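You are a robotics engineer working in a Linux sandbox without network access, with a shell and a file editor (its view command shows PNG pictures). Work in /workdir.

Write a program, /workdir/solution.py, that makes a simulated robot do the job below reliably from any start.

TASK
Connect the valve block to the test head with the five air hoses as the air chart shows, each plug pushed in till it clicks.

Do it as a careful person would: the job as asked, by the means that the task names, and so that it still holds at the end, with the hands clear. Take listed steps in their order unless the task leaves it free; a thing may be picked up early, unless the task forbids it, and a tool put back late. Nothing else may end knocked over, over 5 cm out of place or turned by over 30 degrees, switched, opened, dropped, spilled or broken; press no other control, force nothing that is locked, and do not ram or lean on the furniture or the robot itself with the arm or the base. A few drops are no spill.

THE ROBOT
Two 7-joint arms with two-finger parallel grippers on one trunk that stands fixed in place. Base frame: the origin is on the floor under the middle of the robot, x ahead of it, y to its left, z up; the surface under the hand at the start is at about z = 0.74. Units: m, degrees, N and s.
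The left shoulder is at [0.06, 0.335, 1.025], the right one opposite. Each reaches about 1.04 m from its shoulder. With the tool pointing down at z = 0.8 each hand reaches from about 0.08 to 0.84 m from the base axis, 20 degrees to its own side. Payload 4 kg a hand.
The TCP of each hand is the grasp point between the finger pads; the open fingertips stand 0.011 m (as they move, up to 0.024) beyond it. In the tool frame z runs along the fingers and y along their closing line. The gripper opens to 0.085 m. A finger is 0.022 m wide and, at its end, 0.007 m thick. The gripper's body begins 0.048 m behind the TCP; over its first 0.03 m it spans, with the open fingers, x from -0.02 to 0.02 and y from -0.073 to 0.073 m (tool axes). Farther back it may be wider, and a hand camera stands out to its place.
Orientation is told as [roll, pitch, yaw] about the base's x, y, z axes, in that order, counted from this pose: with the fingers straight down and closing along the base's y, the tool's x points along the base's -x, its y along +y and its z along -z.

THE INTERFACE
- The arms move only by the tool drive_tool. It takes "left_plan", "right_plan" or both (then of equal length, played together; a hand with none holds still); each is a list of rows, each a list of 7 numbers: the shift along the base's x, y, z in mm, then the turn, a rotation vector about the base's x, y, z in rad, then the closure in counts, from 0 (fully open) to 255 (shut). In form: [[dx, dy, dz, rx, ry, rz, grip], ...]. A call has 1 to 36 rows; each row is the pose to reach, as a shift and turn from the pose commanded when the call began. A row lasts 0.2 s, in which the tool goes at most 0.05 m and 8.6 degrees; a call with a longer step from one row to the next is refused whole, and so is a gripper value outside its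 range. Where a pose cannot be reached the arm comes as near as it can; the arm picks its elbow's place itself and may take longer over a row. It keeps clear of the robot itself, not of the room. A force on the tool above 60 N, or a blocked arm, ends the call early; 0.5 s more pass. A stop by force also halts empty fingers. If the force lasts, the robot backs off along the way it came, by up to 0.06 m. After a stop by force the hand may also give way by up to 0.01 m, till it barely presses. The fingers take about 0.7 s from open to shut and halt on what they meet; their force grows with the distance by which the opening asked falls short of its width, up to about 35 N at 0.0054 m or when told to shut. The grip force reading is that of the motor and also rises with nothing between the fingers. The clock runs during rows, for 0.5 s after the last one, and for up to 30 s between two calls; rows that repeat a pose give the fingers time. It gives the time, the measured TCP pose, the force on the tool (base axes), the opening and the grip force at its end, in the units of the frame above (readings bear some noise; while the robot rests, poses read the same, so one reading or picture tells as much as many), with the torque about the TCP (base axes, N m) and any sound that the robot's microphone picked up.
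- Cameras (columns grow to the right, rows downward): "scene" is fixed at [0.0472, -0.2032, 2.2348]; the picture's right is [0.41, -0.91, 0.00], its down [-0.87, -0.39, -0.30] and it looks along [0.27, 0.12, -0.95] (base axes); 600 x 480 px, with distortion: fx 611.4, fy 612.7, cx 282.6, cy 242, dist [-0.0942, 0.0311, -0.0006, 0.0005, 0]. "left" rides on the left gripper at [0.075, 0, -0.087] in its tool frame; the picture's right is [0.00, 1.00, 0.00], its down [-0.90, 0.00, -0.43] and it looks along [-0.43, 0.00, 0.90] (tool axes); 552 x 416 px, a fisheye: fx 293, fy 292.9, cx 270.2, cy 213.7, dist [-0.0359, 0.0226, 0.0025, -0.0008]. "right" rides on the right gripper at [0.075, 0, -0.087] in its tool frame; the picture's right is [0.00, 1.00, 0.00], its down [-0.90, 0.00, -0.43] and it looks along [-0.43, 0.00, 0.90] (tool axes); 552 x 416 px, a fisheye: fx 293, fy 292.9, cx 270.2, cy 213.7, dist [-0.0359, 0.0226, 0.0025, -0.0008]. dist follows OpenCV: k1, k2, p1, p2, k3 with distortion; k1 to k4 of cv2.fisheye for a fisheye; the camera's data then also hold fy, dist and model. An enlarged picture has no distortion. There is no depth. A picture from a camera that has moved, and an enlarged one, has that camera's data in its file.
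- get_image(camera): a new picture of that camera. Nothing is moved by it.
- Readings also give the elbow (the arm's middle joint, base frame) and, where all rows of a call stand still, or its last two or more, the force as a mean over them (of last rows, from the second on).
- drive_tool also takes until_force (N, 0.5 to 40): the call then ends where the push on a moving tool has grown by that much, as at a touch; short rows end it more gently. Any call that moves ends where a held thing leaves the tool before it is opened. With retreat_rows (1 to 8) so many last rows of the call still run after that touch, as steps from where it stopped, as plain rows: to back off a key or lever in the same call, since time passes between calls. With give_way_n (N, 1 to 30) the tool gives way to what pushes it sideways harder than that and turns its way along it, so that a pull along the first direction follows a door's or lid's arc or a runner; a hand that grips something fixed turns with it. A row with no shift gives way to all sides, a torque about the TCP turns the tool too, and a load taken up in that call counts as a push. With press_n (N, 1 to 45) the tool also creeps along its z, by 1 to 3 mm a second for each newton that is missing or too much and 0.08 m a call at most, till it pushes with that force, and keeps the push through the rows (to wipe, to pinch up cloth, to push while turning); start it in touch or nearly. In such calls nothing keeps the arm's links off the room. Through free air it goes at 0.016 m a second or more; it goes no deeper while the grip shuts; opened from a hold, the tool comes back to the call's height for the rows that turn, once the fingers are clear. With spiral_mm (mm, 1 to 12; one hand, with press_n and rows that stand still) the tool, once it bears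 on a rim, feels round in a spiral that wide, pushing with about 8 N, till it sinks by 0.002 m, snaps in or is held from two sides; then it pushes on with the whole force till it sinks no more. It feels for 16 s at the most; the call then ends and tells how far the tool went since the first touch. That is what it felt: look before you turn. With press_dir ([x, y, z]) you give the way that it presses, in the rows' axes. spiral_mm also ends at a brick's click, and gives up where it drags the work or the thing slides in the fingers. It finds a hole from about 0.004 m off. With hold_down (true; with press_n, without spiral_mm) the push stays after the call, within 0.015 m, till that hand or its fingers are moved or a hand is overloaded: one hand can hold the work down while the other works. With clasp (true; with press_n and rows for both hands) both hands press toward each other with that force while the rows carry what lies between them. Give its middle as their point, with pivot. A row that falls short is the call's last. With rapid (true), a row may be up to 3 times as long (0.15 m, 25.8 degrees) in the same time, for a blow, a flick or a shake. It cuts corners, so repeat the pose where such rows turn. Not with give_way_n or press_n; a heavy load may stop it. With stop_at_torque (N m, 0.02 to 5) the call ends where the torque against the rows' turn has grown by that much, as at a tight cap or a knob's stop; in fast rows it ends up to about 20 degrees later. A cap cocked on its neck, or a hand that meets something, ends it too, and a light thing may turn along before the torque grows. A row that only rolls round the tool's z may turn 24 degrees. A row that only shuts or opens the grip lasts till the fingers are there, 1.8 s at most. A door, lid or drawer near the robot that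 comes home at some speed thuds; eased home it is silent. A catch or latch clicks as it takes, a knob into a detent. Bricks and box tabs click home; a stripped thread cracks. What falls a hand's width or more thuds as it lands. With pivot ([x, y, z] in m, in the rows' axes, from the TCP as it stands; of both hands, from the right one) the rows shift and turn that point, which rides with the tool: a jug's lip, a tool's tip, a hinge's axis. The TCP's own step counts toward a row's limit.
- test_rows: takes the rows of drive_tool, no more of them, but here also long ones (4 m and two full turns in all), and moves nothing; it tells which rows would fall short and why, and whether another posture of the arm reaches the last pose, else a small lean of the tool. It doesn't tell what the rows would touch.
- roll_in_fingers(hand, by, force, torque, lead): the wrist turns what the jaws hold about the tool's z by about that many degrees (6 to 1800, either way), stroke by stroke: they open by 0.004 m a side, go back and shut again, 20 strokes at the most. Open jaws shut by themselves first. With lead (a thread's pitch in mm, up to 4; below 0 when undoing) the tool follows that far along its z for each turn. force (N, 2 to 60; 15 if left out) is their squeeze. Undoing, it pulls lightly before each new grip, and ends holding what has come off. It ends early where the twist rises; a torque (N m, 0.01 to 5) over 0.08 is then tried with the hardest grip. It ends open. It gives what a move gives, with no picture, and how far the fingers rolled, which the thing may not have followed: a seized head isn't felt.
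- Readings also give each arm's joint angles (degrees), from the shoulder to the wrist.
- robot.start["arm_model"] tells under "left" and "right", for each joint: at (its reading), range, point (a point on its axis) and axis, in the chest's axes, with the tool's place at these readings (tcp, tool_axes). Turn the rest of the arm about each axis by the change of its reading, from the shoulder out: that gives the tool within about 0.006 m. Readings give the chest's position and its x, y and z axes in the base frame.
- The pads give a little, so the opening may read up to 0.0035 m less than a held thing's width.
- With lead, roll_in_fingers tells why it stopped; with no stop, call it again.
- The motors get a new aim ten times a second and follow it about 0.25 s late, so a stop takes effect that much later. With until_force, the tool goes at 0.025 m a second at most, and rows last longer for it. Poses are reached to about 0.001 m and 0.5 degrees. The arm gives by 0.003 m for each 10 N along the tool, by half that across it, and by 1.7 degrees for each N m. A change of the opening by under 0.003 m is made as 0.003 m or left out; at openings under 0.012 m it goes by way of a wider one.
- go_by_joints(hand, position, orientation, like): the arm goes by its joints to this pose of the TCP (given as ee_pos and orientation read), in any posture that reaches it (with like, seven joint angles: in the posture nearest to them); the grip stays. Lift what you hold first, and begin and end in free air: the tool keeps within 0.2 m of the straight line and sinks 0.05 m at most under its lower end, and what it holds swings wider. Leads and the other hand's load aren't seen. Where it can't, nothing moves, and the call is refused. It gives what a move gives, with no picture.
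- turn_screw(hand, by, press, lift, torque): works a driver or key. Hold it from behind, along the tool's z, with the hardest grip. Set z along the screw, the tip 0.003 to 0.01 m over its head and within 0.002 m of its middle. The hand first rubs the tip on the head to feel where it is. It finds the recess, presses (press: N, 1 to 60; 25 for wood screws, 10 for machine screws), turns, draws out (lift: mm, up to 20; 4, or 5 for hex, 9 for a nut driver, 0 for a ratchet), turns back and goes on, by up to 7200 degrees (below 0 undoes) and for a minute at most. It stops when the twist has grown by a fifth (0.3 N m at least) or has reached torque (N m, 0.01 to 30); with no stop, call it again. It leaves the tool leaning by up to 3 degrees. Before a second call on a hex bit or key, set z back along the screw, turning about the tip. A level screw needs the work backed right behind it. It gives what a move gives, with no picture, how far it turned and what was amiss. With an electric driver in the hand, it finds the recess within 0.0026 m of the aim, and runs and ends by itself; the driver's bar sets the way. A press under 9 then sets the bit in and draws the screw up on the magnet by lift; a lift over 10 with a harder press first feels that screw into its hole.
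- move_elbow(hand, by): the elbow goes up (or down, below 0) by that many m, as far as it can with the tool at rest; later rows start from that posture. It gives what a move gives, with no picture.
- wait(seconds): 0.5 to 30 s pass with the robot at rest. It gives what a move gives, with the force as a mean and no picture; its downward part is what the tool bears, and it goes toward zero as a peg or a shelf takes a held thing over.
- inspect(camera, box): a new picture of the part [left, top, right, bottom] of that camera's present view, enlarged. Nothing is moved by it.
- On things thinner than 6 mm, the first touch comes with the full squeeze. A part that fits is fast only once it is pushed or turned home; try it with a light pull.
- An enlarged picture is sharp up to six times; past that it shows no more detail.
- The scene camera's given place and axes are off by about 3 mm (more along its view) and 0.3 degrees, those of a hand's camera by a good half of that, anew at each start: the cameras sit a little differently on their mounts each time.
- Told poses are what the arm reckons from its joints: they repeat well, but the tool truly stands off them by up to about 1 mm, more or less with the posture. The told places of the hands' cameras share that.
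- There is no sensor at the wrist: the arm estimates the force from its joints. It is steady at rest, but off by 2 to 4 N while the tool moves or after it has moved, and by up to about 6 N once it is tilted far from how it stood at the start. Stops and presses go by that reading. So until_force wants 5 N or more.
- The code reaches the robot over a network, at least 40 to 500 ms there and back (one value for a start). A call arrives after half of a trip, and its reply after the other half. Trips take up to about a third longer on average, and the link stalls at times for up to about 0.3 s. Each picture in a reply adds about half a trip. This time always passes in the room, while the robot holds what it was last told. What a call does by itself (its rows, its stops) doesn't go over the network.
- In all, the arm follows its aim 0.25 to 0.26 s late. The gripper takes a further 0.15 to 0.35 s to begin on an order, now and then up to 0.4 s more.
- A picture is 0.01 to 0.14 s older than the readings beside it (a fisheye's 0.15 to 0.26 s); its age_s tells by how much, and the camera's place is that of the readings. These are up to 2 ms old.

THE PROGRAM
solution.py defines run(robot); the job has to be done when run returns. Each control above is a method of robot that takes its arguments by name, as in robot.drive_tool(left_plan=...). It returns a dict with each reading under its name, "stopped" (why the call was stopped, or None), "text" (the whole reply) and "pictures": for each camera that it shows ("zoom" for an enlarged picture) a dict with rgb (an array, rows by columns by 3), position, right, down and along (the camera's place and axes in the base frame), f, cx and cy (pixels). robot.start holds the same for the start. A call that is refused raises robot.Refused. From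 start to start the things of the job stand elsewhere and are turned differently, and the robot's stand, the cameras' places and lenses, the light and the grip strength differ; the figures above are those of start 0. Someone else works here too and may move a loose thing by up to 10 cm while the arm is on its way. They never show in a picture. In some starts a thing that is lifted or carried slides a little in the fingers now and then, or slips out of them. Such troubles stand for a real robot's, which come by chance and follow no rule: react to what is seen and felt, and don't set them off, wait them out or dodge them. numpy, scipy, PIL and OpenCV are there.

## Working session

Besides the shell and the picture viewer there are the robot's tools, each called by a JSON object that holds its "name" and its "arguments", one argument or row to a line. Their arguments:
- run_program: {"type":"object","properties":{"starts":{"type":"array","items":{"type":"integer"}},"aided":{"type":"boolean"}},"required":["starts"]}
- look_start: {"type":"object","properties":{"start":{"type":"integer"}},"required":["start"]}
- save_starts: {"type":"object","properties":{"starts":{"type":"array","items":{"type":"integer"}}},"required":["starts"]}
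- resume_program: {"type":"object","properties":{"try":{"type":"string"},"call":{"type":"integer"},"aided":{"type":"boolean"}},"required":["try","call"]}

Start 0 reads:
time: 0.0
left_ee_pos: [0.4404, 0.133, 1.0598]
left_orientation: [0.0, 0.0, 0.0]
left_force: [0.0, 0.0, 0.0]
left_ft_torque: [0.0, 0.0, 0.0]
left_width: 0.0851
left_finger_force: 0.1
left_joint angles: [4.9, 19.5, -31.9, 83.4, 10.3, 80.1, 143.0]
left_elbow: [0.1971, 0.325, 1.4229]
right_ee_pos: [0.4735, -0.2663, 1.0663]
right_orientation: [-0.1, 0.0, 0.0]
right_force: [0.0, 0.0, 0.0]
right_ft_torque: [0.0, 0.0, 0.0]
right_width: 0.0851
right_finger_force: 0.0
right_joint angles: [-33.7, 28.2, -67.7, 83.7, 26.0, 85.4, 146.4]
right_elbow: [0.216, -0.445, 1.399]
chest position: [-0.0001, -0.0002, 1.0248]
chest axes: [[1.0, 0.0004, 0.0], [-0.0004, 1.0, 0.0], [0.0, 0.0, 1.0]]
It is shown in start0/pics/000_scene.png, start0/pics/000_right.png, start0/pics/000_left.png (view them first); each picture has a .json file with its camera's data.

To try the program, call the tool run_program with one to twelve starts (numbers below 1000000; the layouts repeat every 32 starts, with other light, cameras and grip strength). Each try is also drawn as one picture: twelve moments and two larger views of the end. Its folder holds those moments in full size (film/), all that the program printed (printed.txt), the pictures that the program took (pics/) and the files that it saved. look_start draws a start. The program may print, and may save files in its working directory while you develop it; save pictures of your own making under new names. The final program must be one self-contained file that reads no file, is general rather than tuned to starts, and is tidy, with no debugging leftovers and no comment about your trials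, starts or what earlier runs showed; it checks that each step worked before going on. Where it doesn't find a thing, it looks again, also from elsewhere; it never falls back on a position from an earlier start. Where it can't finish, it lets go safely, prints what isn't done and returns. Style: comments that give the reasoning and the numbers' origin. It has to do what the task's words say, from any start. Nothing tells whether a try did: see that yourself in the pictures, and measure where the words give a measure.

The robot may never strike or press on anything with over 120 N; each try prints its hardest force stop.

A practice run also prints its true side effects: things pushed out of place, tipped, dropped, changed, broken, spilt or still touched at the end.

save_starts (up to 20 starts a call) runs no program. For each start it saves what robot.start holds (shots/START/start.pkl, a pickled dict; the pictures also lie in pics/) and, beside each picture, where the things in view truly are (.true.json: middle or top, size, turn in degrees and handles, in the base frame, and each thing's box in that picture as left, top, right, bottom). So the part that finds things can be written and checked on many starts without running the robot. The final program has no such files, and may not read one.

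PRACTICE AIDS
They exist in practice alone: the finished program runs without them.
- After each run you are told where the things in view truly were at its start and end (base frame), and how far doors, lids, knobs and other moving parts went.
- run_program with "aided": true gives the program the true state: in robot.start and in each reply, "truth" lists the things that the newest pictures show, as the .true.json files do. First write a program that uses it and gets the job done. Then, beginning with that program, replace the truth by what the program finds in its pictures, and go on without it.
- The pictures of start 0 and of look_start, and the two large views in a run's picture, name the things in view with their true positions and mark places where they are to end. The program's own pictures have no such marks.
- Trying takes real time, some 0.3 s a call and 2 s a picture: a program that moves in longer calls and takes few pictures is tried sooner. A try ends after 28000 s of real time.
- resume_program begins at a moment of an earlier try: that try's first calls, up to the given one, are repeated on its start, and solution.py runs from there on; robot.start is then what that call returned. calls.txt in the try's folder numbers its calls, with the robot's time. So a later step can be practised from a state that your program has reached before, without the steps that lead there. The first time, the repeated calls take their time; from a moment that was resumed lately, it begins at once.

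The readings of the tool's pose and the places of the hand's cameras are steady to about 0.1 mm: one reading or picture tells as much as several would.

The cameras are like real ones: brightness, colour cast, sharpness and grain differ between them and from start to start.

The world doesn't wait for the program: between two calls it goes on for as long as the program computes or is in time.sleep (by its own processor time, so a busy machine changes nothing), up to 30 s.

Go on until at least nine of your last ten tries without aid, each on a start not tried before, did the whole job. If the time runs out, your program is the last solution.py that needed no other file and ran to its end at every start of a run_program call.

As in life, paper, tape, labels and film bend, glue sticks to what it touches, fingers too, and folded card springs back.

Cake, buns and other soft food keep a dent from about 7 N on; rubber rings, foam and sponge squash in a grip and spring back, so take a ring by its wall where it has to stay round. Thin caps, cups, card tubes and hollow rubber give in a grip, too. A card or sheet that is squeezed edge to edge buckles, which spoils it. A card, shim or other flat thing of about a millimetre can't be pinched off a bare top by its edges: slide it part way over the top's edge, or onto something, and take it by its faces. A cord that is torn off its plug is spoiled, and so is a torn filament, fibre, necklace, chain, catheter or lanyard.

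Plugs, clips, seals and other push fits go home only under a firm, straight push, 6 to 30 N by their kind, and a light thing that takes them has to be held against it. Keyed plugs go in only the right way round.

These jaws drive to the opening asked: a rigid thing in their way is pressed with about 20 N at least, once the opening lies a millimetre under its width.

```bash
cd /workdir; ls -laR . | head -50; for f in start0/pics/*.json; do echo $f; cat $f; echo; done; nproc; free -g; python3 -c "import cv2, scipy, numpy, sys; print(cv2.__version__, scipy.__version__, numpy.__version__, sys.version)"
```

```text
.:
total 16
drwxr-xr-x  4 agent agent 4096 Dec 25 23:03 .
drwxr-xr-x 22 root  root  4096 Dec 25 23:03 ..
drwxr-xr-x  2 agent agent 4096 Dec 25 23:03 pics
drwxr-xr-x  3 agent agent 4096 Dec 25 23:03 start0

./pics:
total 8
drwxr-xr-x 2 agent agent 4096 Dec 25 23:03 .
drwxr-xr-x 4 agent agent 4096 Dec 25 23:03 ..

./start0:
total 12
drwxr-xr-x 3 agent agent 4096 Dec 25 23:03 .
drwxr-xr-x 4 agent agent 4096 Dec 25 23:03 ..
drwxr-xr-x 2 agent agent 4096 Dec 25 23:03 pics

./start0/pics:
total 1108
drwxr-xr-x 2 agent agent   4096 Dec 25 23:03 .
drwxr-xr-x 3 agent agent   4096 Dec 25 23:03 ..
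-rw-r--r-- 1 agent agent    271 Jan  1  1970 000_left.json
-rw-r--r-- 1 agent agent 311725 Jan  1  1970 000_left.png
-rw-r--r-- 1 agent agent    274 Jan  1  1970 000_right.json
-rw-r--r-- 1 agent agent 312404 Jan  1  1970 000_right.png
-rw-r--r-- 1 agent agent    277 Jan  1  1970 000_scene.json
-rw-r--r-- 1 agent agent 482102 Jan  1  1970 000_scene.png
start0/pics/000_left.json
{"position": [0.3658, 0.1326, 1.1472], "right": [-0.0008, 1.0, 0.0008], "down": [0.9025, 0.0004, 0.4306], "along": [0.4306, 0.001, -0.9025], "f": 293.0, "cx": 270.2, "cy": 213.7, "fy": 292.9, "dist": [-0.0359, 0.0226, 0.0025, -0.0008], "model": "fisheye", "age_s": 0.163}
start0/pics/000_right.json
{"position": [0.3991, -0.2667, 1.1534], "right": [-0.0016, 1.0, -0.0012], "down": [0.9025, 0.002, 0.4308], "along": [0.4308, -0.0005, -0.9025], "f": 293.0, "cx": 270.2, "cy": 213.7, "fy": 292.9, "dist": [-0.0359, 0.0226, 0.0025, -0.0008], "model": "fisheye", "age_s": 0.212}
start0/pics/000_scene.json
{"position": [0.0472, -0.2032, 2.2348], "right": [0.4075, -0.9132, 0.0], "down": [-0.8719, -0.389, -0.2972], "along": [0.2715, 0.1211, -0.9548], "f": 611.4, "cx": 282.6, "cy": 242.0, "fy": 612.7, "dist": [-0.0942, 0.0311, -0.0006, 0.0005, 0], "model": "radial", "age_s": 0.105}
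2
               total        used        free      shared  buff/cache   available
Mem:               3           0           3           0           0           3
Swap:              0           0           0
4.12.0 1.16.1 2.3.5 3.13.15 (main, Aug  5 2026, 12:25:43) [GCC 15.3.0]
```

View /workdir/start0/pics/000_scene.png

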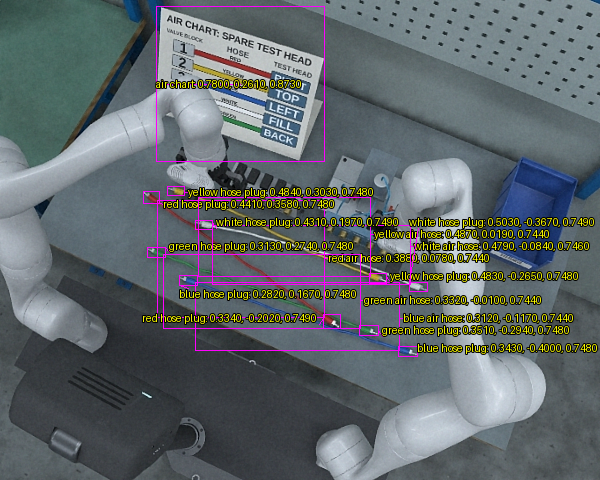

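View /workdir/start0/pics/000_left.png

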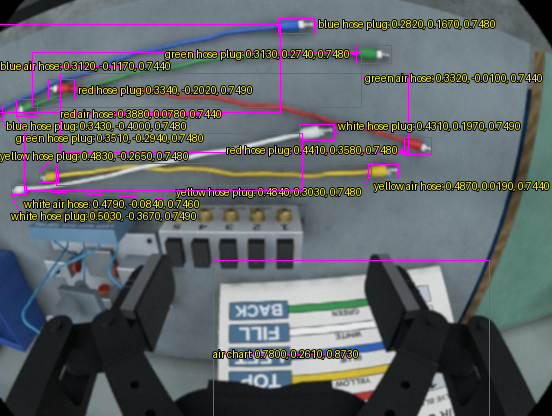

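View /workdir/start0/pics/000_right.png

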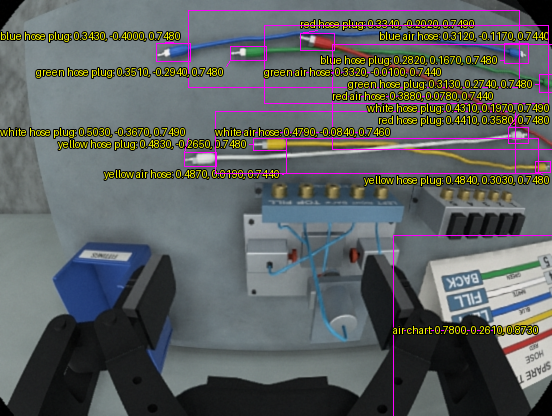

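{"name": "save_starts", "arguments": {
  "starts": [0,1,2,3,4,5,6,7,8,9,10,11,12,13,14,15]
}}

```text
shots/0: start.pkl, pics/000_scene.true.json, pics/000_right.true.json, pics/000_left.true.json
shots/1: start.pkl, pics/000_scene.true.json, pics/000_right.true.json, pics/000_left.true.json
shots/2: start.pkl, pics/000_scene.true.json, pics/000_right.true.json, pics/000_left.true.json
shots/3: start.pkl, pics/000_scene.true.json, pics/000_right.true.json, pics/000_left.true.json
shots/4: start.pkl, pics/000_scene.true.json, pics/000_right.true.json, pics/000_left.true.json
shots/5: start.pkl, pics/000_scene.true.json, pics/000_right.true.json, pics/000_left.true.json
shots/6: start.pkl, pics/000_scene.true.json, pics/000_right.true.json, pics/000_left.true.json
shots/7: start.pkl, pics/000_scene.true.json, pics/000_right.true.json, pics/000_left.true.json
shots/8: start.pkl, pics/000_scene.true.json, pics/000_right.true.json, pics/000_left.true.json
shots/9: start.pkl, pics/000_scene.true.json, pics/000_right.true.json, pics/000_left.true.json
shots/10: start.pkl, pics/000_scene.true.json, pics/000_right.true.json, pics/000_left.true.json
shots/11: start.pkl, pics/000_scene.true.json, pics/000_right.true.json, pics/000_left.true.json
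shots/12: start.pkl, pics/000_scene.true.json, pics/000_right.true.json, pics/000_left.true.json
shots/13: start.pkl, pics/000_scene.true.json, pics/000_right.true.json, pics/000_left.true.json
shots/14: start.pkl, pics/000_scene.true.json, pics/000_right.true.json, pics/000_left.true.json
shots/15: start.pkl, pics/000_scene.true.json, pics/000_right.true.json, pics/000_left.true.json
```

```bash
cd /workdir; ls -R shots/0; cat shots/0/pics/000_scene.true.json; echo; cat shots/0/pics/000_right.true.json; python3 -c "
import pickle
s=pickle.load(open('shots/0/start.pkl','rb'))
for k,v in s.items():
    if k=='pictures':
        for c,p in v.items(): print(c,{a:(b.shape if hasattr(b,'shape') and a=='rgb' else b) for a,b in p.items()})
    else: print(k,v)
"
```

```text
shots/0:
pics
start.pkl

shots/0/pics:
000_left.json
000_left.png
000_left.true.json
000_right.json
000_right.png
000_right.true.json
000_scene.json
000_scene.png
000_scene.true.json
{"time_s": 0.0, "things": [{"name": "blue air hose", "centre": [0.312, -0.117, 0.744], "corners": [[0.284, 0.146, 0.748], [0.341, -0.379, 0.748], [0.341, -0.379, 0.748], [0.284, 0.146, 0.748]], "top_z": 0.748, "box": [195, 282, 399, 350]}, {"name": "blue hose plug", "centre": [0.282, 0.167, 0.748], "size": [0.018, 0.016, 0.046], "yaw": -174.0, "tilt": 90, "foot_top_z": [0.74, 0.756], "box": [179, 275, 197, 285]}, {"name": "blue hose plug", "centre": [0.343, -0.4, 0.748], "size": [0.018, 0.016, 0.046], "yaw": 6.0, "tilt": 90, "foot_top_z": [0.74, 0.756], "box": [398, 346, 417, 356]}, {"name": "red air hose", "centre": [0.388, 0.078, 0.744], "corners": [[0.338, -0.182, 0.749], [0.338, -0.182, 0.749], [0.437, 0.337, 0.748], [0.437, 0.337, 0.748]], "top_z": 0.749, "box": [157, 200, 324, 317]}, {"name": "red hose plug", "centre": [0.441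, 0.358, 0.748], "size": [0.018, 0.016, 0.046], "yaw": 169.0, "tilt": 90, "foot_top_z": [0.74, 0.756], "box": [143, 191, 159, 203]}, {"name": "red hose plug", "centre": [0.334, -0.202, 0.749], "size": [0.018, 0.016, 0.046], "yaw": -11.0, "tilt": 88, "foot_top_z": [0.739, 0.758], "box": [323, 314, 340, 328]}, {"name": "green air hose", "centre": [0.332, -0.01, 0.744], "corners": [[0.315, 0.253, 0.748], [0.35, -0.273, 0.748], [0.35, -0.273, 0.748], [0.315, 0.253, 0.748]], "top_z": 0.748, "box": [163, 254, 360, 328]}, {"name": "green hose plug", "centre": [0.313, 0.274, 0.748], "size": [0.018, 0.016, 0.046], "yaw": -176.0, "tilt": 90, "foot_top_z": [0.74, 0.756], "box": [147, 247, 165, 257]}, {"name": "green hose plug", "centre": [0.351, -0.294, 0.748], "size": [0.018, 0.016, 0.046], "yaw": 4.0, "tilt": 90, "foot_top_z": [0.74, 0.756], "box": [359, 325, 378, 335]}, {"name": "yellow air hose", "centre": [0.487, 0.019, 0.744], "corners": [[0.487, 0.283, 0.748], [0.483, -0.244, 0.748], [0.483, -0.244, 0.748], [0.487, 0.283, 0.748]], "top_z": 0.748, "box": [198, 197, 370, 276]}, {"name": "yellow hose plug", "centre": [0.484, 0.303, 0.748], "size": [0.018, 0.016, 0.046], "yaw": -173.0, "tilt": 90, "foot_top_z": [0.74, 0.756], "box": [167, 186, 184, 195]}, {"name": "yellow hose plug", "centre": [0.483, -0.265, 0.748], "size": [0.018, 0.016, 0.046], "yaw": 1.0, "tilt": 90, "foot_top_z": [0.74, 0.756], "box": [369, 273, 386, 283]}, {"name": "white air hose", "centre": [0.479, -0.084, 0.746], "corners": [[0.435, 0.176, 0.748], [0.503, -0.346, 0.748], [0.503, -0.346, 0.748], [0.435, 0.176, 0.748]], "top_z": 0.749, "box": [212, 225, 410, 284]}, {"name": "white hose plug", "centre": [0.431, 0.197, 0.749], "size": [0.018, 0.016, 0.046], "yaw": 15.0, "tilt": 92, "foot_top_z": [0.736, 0.761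], "box": [195, 220, 212, 229]}, {"name": "white hose plug", "centre": [0.503, -0.367, 0.749], "size": [0.018, 0.016, 0.046], "yaw": 178.0, "tilt": 92, "foot_top_z": [0.736, 0.761], "box": [409, 282, 427, 291]}, {"name": "air chart", "centre": [0.78, 0.261, 0.873], "size": [0.42, 0.193, 0.265], "yaw": -86.0, "tilt": 0, "foot_top_z": [0.74, 1.005], "box": [156, 6, 324, 161]}]}
{"time_s": 0.0, "things": [{"name": "blue air hose", "centre": [0.312, -0.117, 0.744], "corners": [[0.284, 0.146, 0.748], [0.341, -0.379, 0.748], [0.341, -0.379, 0.748], [0.284, 0.146, 0.748]], "top_z": 0.748, "box": [188, 10, 519, 87]}, {"name": "blue hose plug", "centre": [0.282, 0.167, 0.748], "size": [0.018, 0.016, 0.046], "yaw": -174.0, "tilt": 90, "foot_top_z": [0.74, 0.756], "box": [504, 43, 528, 63]}, {"name": "blue hose plug", "centre": [0.343, -0.4, 0.748], "size": [0.018, 0.016, 0.046], "yaw": 6.0, "tilt": 90, "foot_top_z": [0.74, 0.756], "box": [156, 43, 190, 61]}, {"name": "red air hose", "centre": [0.388, 0.078, 0.744], "corners": [[0.338, -0.182, 0.749], [0.338, -0.182, 0.749], [0.437, 0.337, 0.748], [0.437, 0.337, 0.748]], "top_z": 0.749, "box": [332, 44, 556, 149]}, {"name": "red hose plug", "centre": [0.441, 0.358, 0.748], "size": [0.018, 0.016, 0.046], "yaw": 169.0, "tilt": 90, "foot_top_z": [0.74, 0.756], "box": [553, 143, 565, 156]}, {"name": "red hose plug", "centre": [0.334, -0.202, 0.749], "size": [0.018, 0.016, 0.046], "yaw": -11.0, "tilt": 88, "foot_top_z": [0.739, 0.758], "box": [300, 33, 334, 50]}, {"name": "green air hose", "centre": [0.332, -0.01, 0.744], "corners": [[0.315, 0.253, 0.748], [0.35, -0.273, 0.748], [0.35, -0.273, 0.748], [0.315, 0.253, 0.748]], "top_z": 0.748, "box": [264, 25, 548, 103]}, {"name": "green hose plug", "centre": [0.313, 0.274, 0.748], "size":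 [0.018, 0.016, 0.046], "yaw": -176.0, "tilt": 90, "foot_top_z": [0.74, 0.756], "box": [539, 74, 557, 92]}, {"name": "green hose plug", "centre": [0.351, -0.294, 0.748], "size": [0.018, 0.016, 0.046], "yaw": 4.0, "tilt": 90, "foot_top_z": [0.74, 0.756], "box": [230, 46, 266, 60]}, {"name": "yellow air hose", "centre": [0.487, 0.019, 0.744], "corners": [[0.487, 0.283, 0.748], [0.483, -0.244, 0.748], [0.483, -0.244, 0.748], [0.487, 0.283, 0.748]], "top_z": 0.748, "box": [286, 138, 538, 173]}, {"name": "yellow hose plug", "centre": [0.484, 0.303, 0.748], "size": [0.018, 0.016, 0.046], "yaw": -173.0, "tilt": 90, "foot_top_z": [0.74, 0.756], "box": [535, 161, 550, 172]}, {"name": "yellow hose plug", "centre": [0.483, -0.265, 0.748], "size": [0.018, 0.016, 0.046], "yaw": 1.0, "tilt": 90, "foot_top_z": [0.74, 0.756], "box": [253, 138, 286, 150]}, {"name": "white air hose", "centre": [0.479, -0.084, 0.746], "corners": [[0.435, 0.176, 0.748], [0.503, -0.346, 0.748], [0.503, -0.346, 0.748], [0.435, 0.176, 0.748]], "top_z": 0.749, "box": [215, 111, 515, 173]}, {"name": "white hose plug", "centre": [0.431, 0.197, 0.749], "size": [0.018, 0.016, 0.046], "yaw": 15.0, "tilt": 92, "foot_top_z": [0.736, 0.761], "box": [508, 127, 528, 143]}, {"name": "white hose plug", "centre": [0.503, -0.367, 0.749], "size": [0.018, 0.016, 0.046], "yaw": 178.0, "tilt": 92, "foot_top_z": [0.736, 0.761], "box": [184, 152, 216, 166]}, {"name": "air chart", "centre": [0.78, 0.261, 0.873], "size": [0.42, 0.193, 0.265], "yaw": -86.0, "tilt": 0, "foot_top_z": [0.74, 1.005], "box": [393, 235, 600, 430]}]}stopped None
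text time: 0.0
left_ee_pos: [0.4404, 0.133, 1.0598]
left_orientation: [0.0, 0.0, 0.0]
left_force: [0.0, 0.0, 0.0]
left_ft_torque: [0.0, 0.0, 0.0]
left_width: 0.0851
left_finger_force: 0.1
left_joint angles: [4.9, 19.5, -31.9, 83.4, 10.3, 80.1, 143.0]
left_elbow: [0.1971, 0.325, 1.4229]
right_ee_pos: [0.4735, -0.2663, 1.0663]
right_orientation: [-0.1, 0.0, 0.0]
right_force: [0.0, 0.0, 0.0]
right_ft_torque: [0.0, 0.0, 0.0]
right_width: 0.0851
right_finger_force: 0.0
right_joint angles: [-33.7, 28.2, -67.7, 83.7, 26.0, 85.4, 146.4]
right_elbow: [0.216, -0.445, 1.399]
chest position: [-0.0001, -0.0002, 1.0248]
chest axes: [[1.0, 0.0004, 0.0], [-0.0004, 1.0, 0.0], [0.0, 0.0, 1.0]]
time 0.0
left_ee_pos [0.4404, 0.133, 1.0598]
left_orientation [0.0, 0.0, 0.0]
left_force [0.0, 0.0, 0.0]
left_ft_torque [0.0, 0.0, 0.0]
left_width 0.0851
left_finger_force 0.1
left_joint angles [4.9, 19.5, -31.9, 83.4, 10.3, 80.1, 143.0]
left_elbow [0.1971, 0.325, 1.4229]
right_ee_pos [0.4735, -0.2663, 1.0663]
right_orientation [-0.1, 0.0, 0.0]
right_force [0.0, 0.0, 0.0]
right_ft_torque [0.0, 0.0, 0.0]
right_width 0.0851
right_finger_force 0.0
right_joint angles [-33.7, 28.2, -67.7, 83.7, 26.0, 85.4, 146.4]
right_elbow [0.216, -0.445, 1.399]
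chest position [-0.0001, -0.0002, 1.0248]
chest axes [[1.0, 0.0004, 0.0], [-0.0004, 1.0, 0.0], [0.0, 0.0, 1.0]]
scene {'position': array([ 0.0472, -0.2032,  2.2348]), 'right': array([ 0.4075, -0.9132,  0.    ]), 'down': array([-0.8719, -0.389 , -0.2972]), 'along': array([ 0.2715,  0.1211, -0.9548]), 'f': 611.4, 'cx': 282.6, 'cy': 242.0, 'fy': 612.7, 'dist': array([-0.0942,  0.0311, -0.0006,  0.0005,  0.    ]), 'model': 'radial', 'age_s': 0.105, 'rgb': (480, 600, 3)}
right {'position': array([ 0.3991, -0.2667,  1.1534]), 'right': array([-0.0016,  1.    , -0.0012]), 'down': array([0.9025, 0.002 , 0.4308]), 'along': array([ 4.308e-01, -5.000e-04, -9.025e-01]), 'f': 293.0, 'cx': 270.2, 'cy': 213.7, 'fy': 292.9, 'dist': array([-0.0359,  0.0226,  0.0025, -0.0008]), 'model': 'fisheye', 'age_s': 0.212, 'rgb': (416, 552, 3)}
left {'position': array([0.3658, 0.1326, 1.1472]), 'right': array([-8.e-04,  1.e+00,  8.e-04]), 'down': array([9.025e-01, 4.000e-04, 4.306e-01]), 'along': array([ 0.4306,  0.001 , -0.9025]), 'f': 293.0, 'cx': 270.2, 'cy': 213.7, 'fy': 292.9, 'dist': array([-0.0359,  0.0226,  0.0025, -0.0008]), 'model': 'fisheye', 'age_s': 0.163, 'rgb': (416, 552, 3)}
arm_model {'left': {'at': [4.89, 19.46, -31.86, 83.39, 10.3, 80.08, 142.96], 'range': [[-175.0, 175.0], [-126.0, 126.0], [-175.0, 175.0], [2.0, 145.0], [-175.0, 175.0], [-117.0, 117.0], [-175.0, 175.0]], 'point': [[0.06, 0.33, -0.1284], [0.0605, 0.3354, 0.0], [0.1308, 0.3357, 0.1984], [0.1971, 0.3246, 0.3978], [0.3573, 0.1958, 0.363], [0.4404, 0.1328, 0.3447], [0.4403, 0.1327, 0.1773]], 'axis': [[0.0, 0.0, -1.0], [0.0853, 0.9964, 0.0], [0.332, -0.0284, 0.9429], [0.5684, 0.8038, -0.1759], [0.7861, -0.5936, -0.1726], [0.6027, 0.798, 0.0002], [-0.0001, 0.0004, -1.0]], 'slides': [False, False, False, False, False, False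, False], 'tcp': [0.4403, 0.1327, 0.0352], 'tool_axes': [[-1.0, 0.0003, 0.0001], [0.0003, 1.0, 0.0004], [-0.0001, 0.0004, -1.0]]}, 'right': {'at': [-33.66, 28.15, -67.69, 83.7, 26.03, 85.35, 146.37], 'range': [[-175.0, 175.0], [-126.0, 126.0], [-175.0, 175.0], [2.0, 145.0], [-175.0, 175.0], [-117.0, 117.0], [-175.0, 175.0]], 'point': [[0.06, -0.33, -0.1284], [0.057, -0.3345, 0.0], [0.1361, -0.3948, 0.1855], [0.2157, -0.4449, 0.3738], [0.3857, -0.3249, 0.3596], [0.4735, -0.2663, 0.351], [0.4734, -0.2663, 0.1835]], 'axis': [[0.0, 0.0, 1.0], [0.5543, 0.8323, 0.0], [-0.3927, 0.2615, -0.8817], [-0.4685, 0.7681, 0.4365], [-0.8297, -0.5523, 0.0813], [-0.5542, 0.8324, -0.0011], [-0.0003, 0.0011, 1.0]], 'slides': [False, False, False, False, False, False, False], 'tcp': [0.4735, -0.2665, 0.0415], 'tool_axes': [[-1.0, -0.0004, -0.0003], [-0.0004, 1.0, -0.0011], [0.0003, -0.0011, -1.0]]}}
```

{"name": "save_starts", "arguments": {
  "starts": [16,17,18,19]
}}

```text
shots/16: start.pkl, pics/000_scene.true.json, pics/000_right.true.json, pics/000_left.true.json
shots/17: start.pkl, pics/000_scene.true.json, pics/000_right.true.json, pics/000_left.true.json
shots/18: start.pkl, pics/000_scene.true.json, pics/000_right.true.json, pics/000_left.true.json
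shots/19: start.pkl, pics/000_scene.true.json, pics/000_right.true.json, pics/000_left.true.json
```

```bash
cd /workdir; mkdir -p view; cat > mont.py <<'E'
import sys, cv2, numpy as np
def mont(files, cols, out, scale=1.0):
    ims=[cv2.imread(f) if isinstance(f,str) else f for f in files]
    ims=[cv2.resize(i,None,fx=scale,fy=scale,interpolation=cv2.INTER_AREA if scale<1 else cv2.INTER_CUBIC) for i in ims]
    h=max(i.shape[0] for i in ims); w=max(i.shape[1] for i in ims)
    rows=(len(ims)+cols-1)//cols
    M=np.zeros((rows*h,cols*w,3),np.uint8)
    for k,i in enumerate(ims):
        M[k//cols*h:k//cols*h+i.shape[0],k%cols*w:k%cols*w+i.shape[1]]=i
    cv2.imwrite(out,M)
if __name__=='__main__':
    mont(sys.argv[4:],int(sys.argv[2]),sys.argv[1],float(sys.argv[3]))
E
python3 mont.py view/a.png 3 1 shots/{0,1,2,3,4,5}/pics/000_scene.png;python3 mont.py view/b.png 3 1 shots/{6,7,8,9,10,11}/pics/000_scene.png
```

```text
(no output)
```

View /workdir/view/a.png

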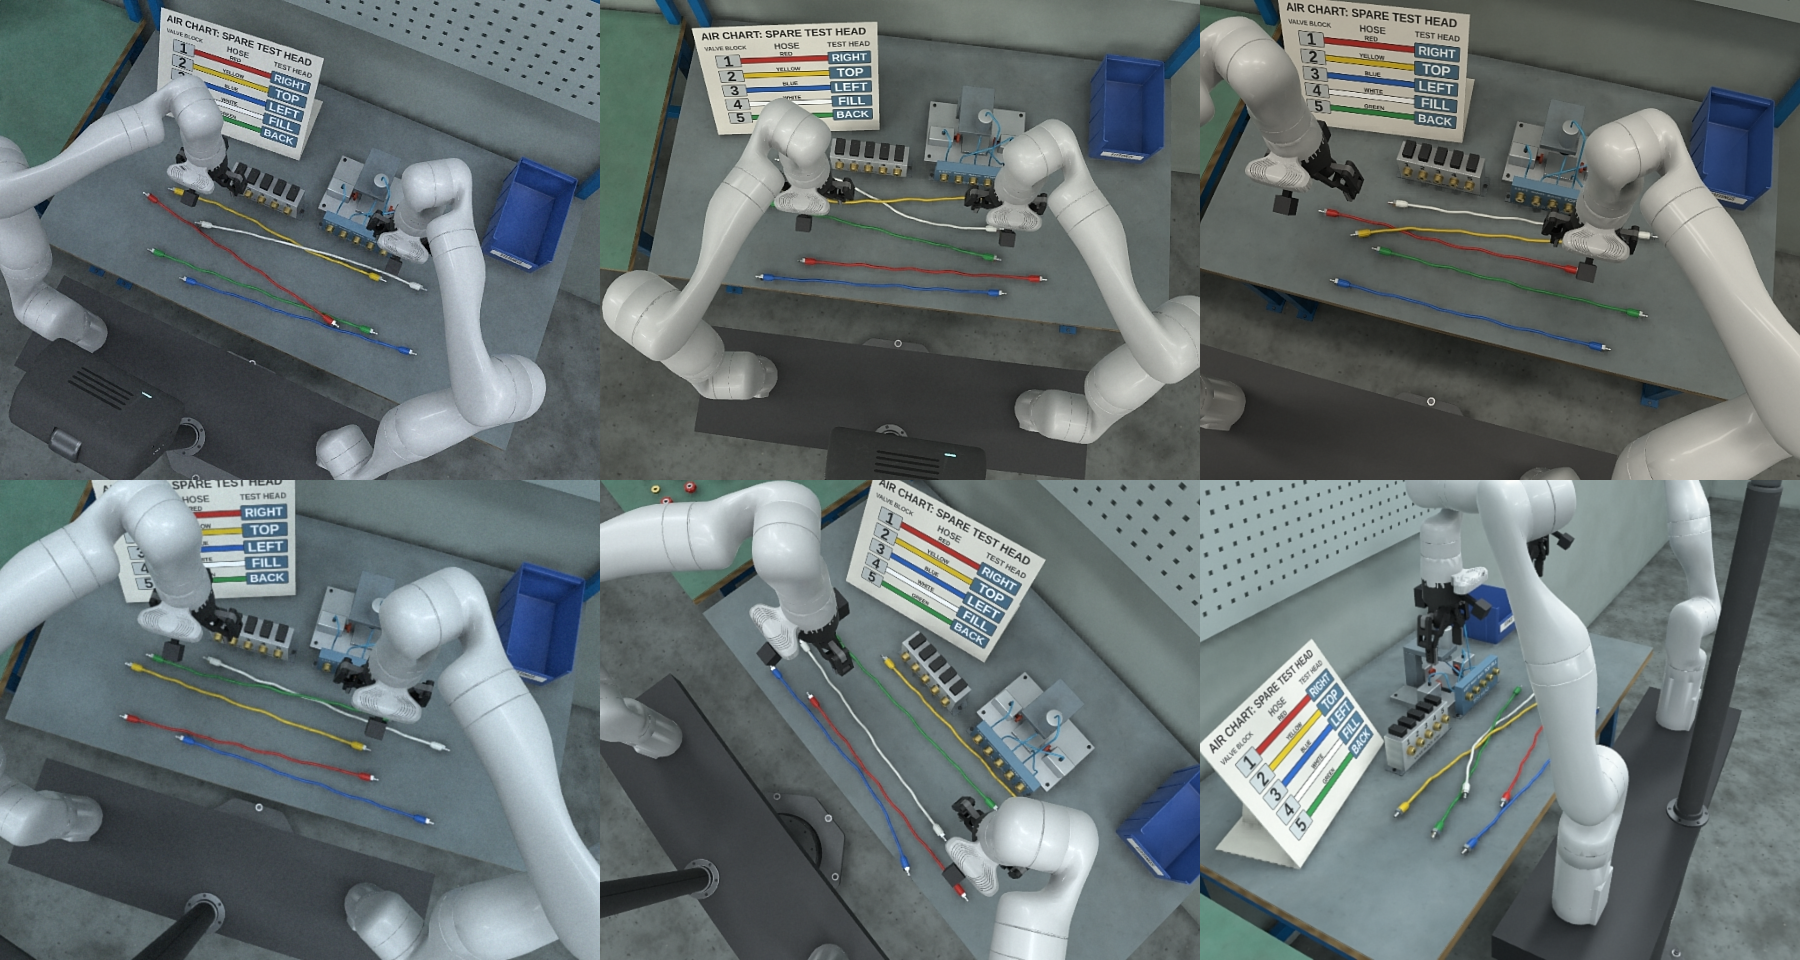

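View /workdir/view/b.png

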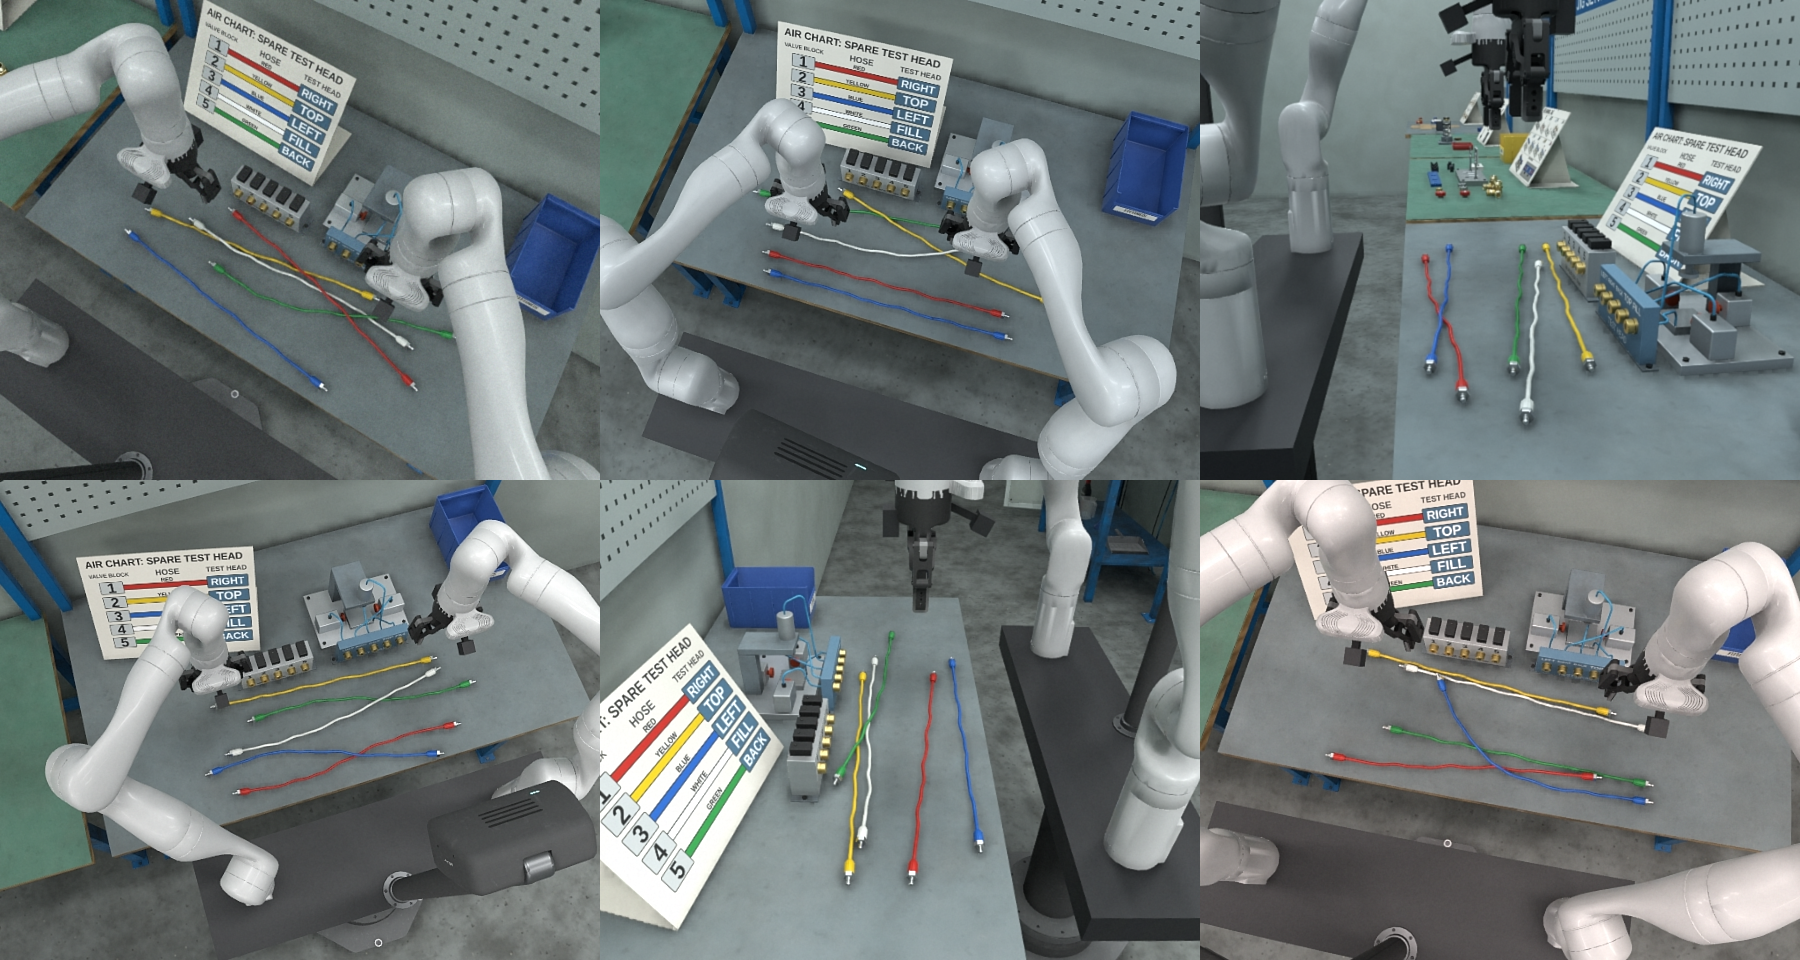

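```bash
cd /workdir; python3 mont.py view/a.png 4 0.8 shots/{12,13,14,15,16,17,18,19}/pics/000_scene.png;python3 mont.py view/b.png 3 1 shots/{0,1,2,3,4,5,6,7,8}/pics/000_right.png
```

```text
(no output)
```

View /workdir/view/a.png

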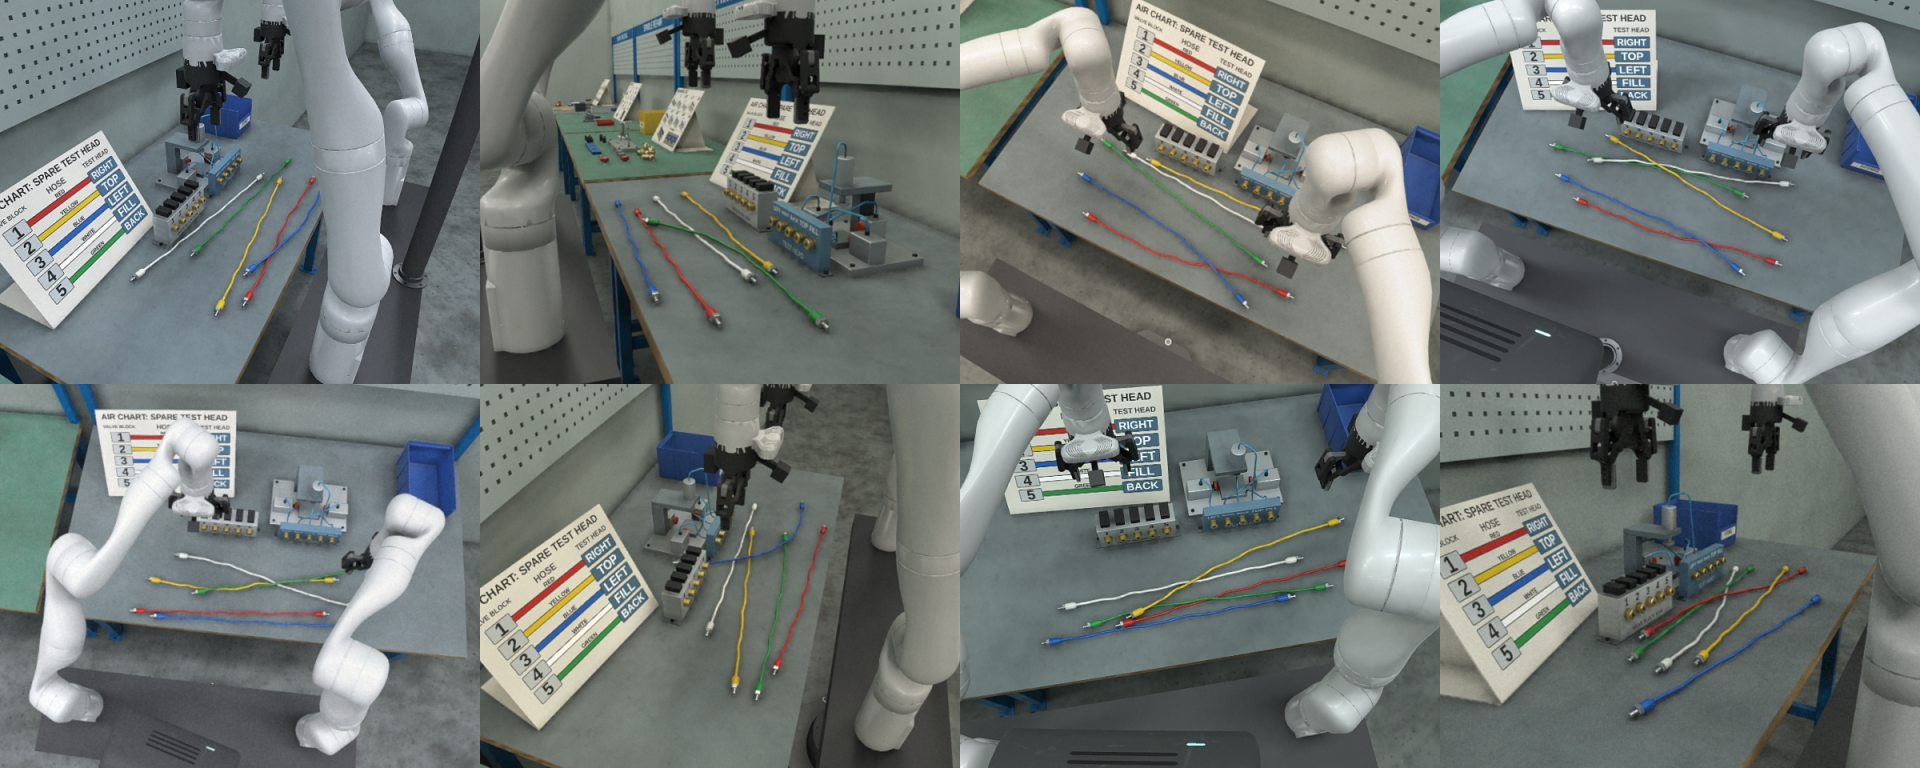

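View /workdir/view/b.png

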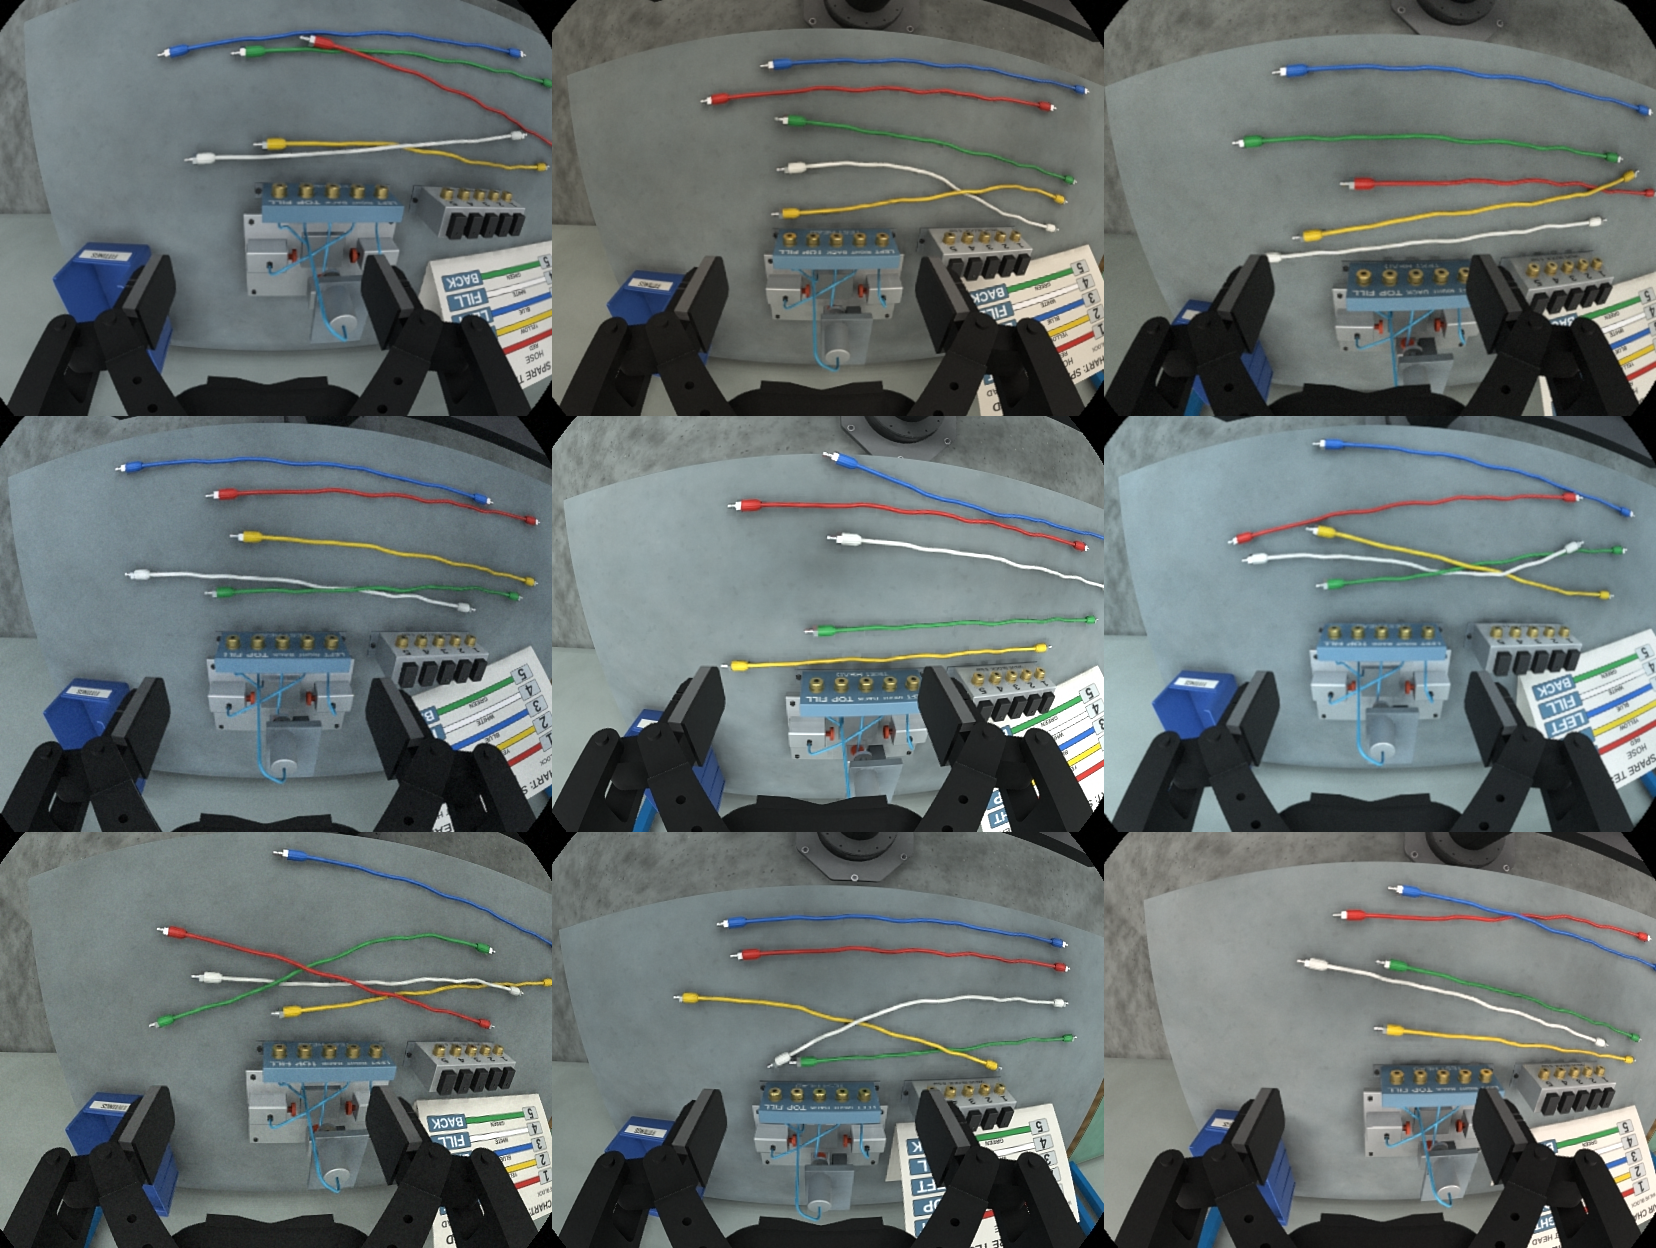

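```bash
cd /workdir; cat > solution.py <<'E'
import numpy as np, pickle
from scipy.spatial.transform import Rotation as Rot
R0=np.diag([-1.,1,-1])
def run(robot):
    st={'r':robot.start}
    log=[]
    def pose(h):
        r=st['r']; return np.array(r[h+'_ee_pos']), Rot.from_euler('xyz',r[h+'_orientation'],degrees=True)
    def move(h,p,e,g=0):
        p0,r0=pose(h); d=(np.array(p)-p0)*1000; rv=(Rot.from_euler('xyz',e,degrees=True)*r0.inv()).as_rotvec()
        n=int(max(np.linalg.norm(d)/35,np.degrees(np.linalg.norm(rv))/7))+1
        rows=[list(d*k/n)+list(rv*k/n)+[g] for k in range(1,n+1)]
        r=robot.drive_tool(**{h+'_plan':rows+[rows[-1]]}); st['r']=r; print(r['text']); print(list(r['pictures'].keys()))
    def snap(h,boxes=()):
        r=robot.get_image(camera=h); log.append(r); print(r['text'])
        for b in boxes:
            r=robot.inspect(camera=h,box=b); log.append(r); print(r['text'],{k:v for k,v in r['pictures']['zoom'].items() if k!='rgb'})
    move('left',[0.52,0.08,0.86],[0,0,0]); snap('left',[[130,100,410,310],[200,130,340,235]])
    move('left',[0.48,0.08,0.82],[0,-25,0]); snap('left',[[130,100,410,310]])
    move('left',[0.43,0.2,0.80],[0,0,0]); snap('left',[[200,180,380,315]])
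    move('left',[0.40,0.35,1.0],[0,0,0])
    move('right',[0.52,-0.16,0.86],[0,0,0]); snap('right',[[130,100,410,310],[200,130,340,235]])
    move('right',[0.48,-0.16,0.82],[0,-25,0]); snap('right',[[130,100,410,310]])
    move('right',[0.35,-0.29,0.80],[0,0,0]); snap('right',[[200,180,380,315]])
    pickle.dump(log,open('log.pkl','wb'))
E
```

```text
(no output)
```

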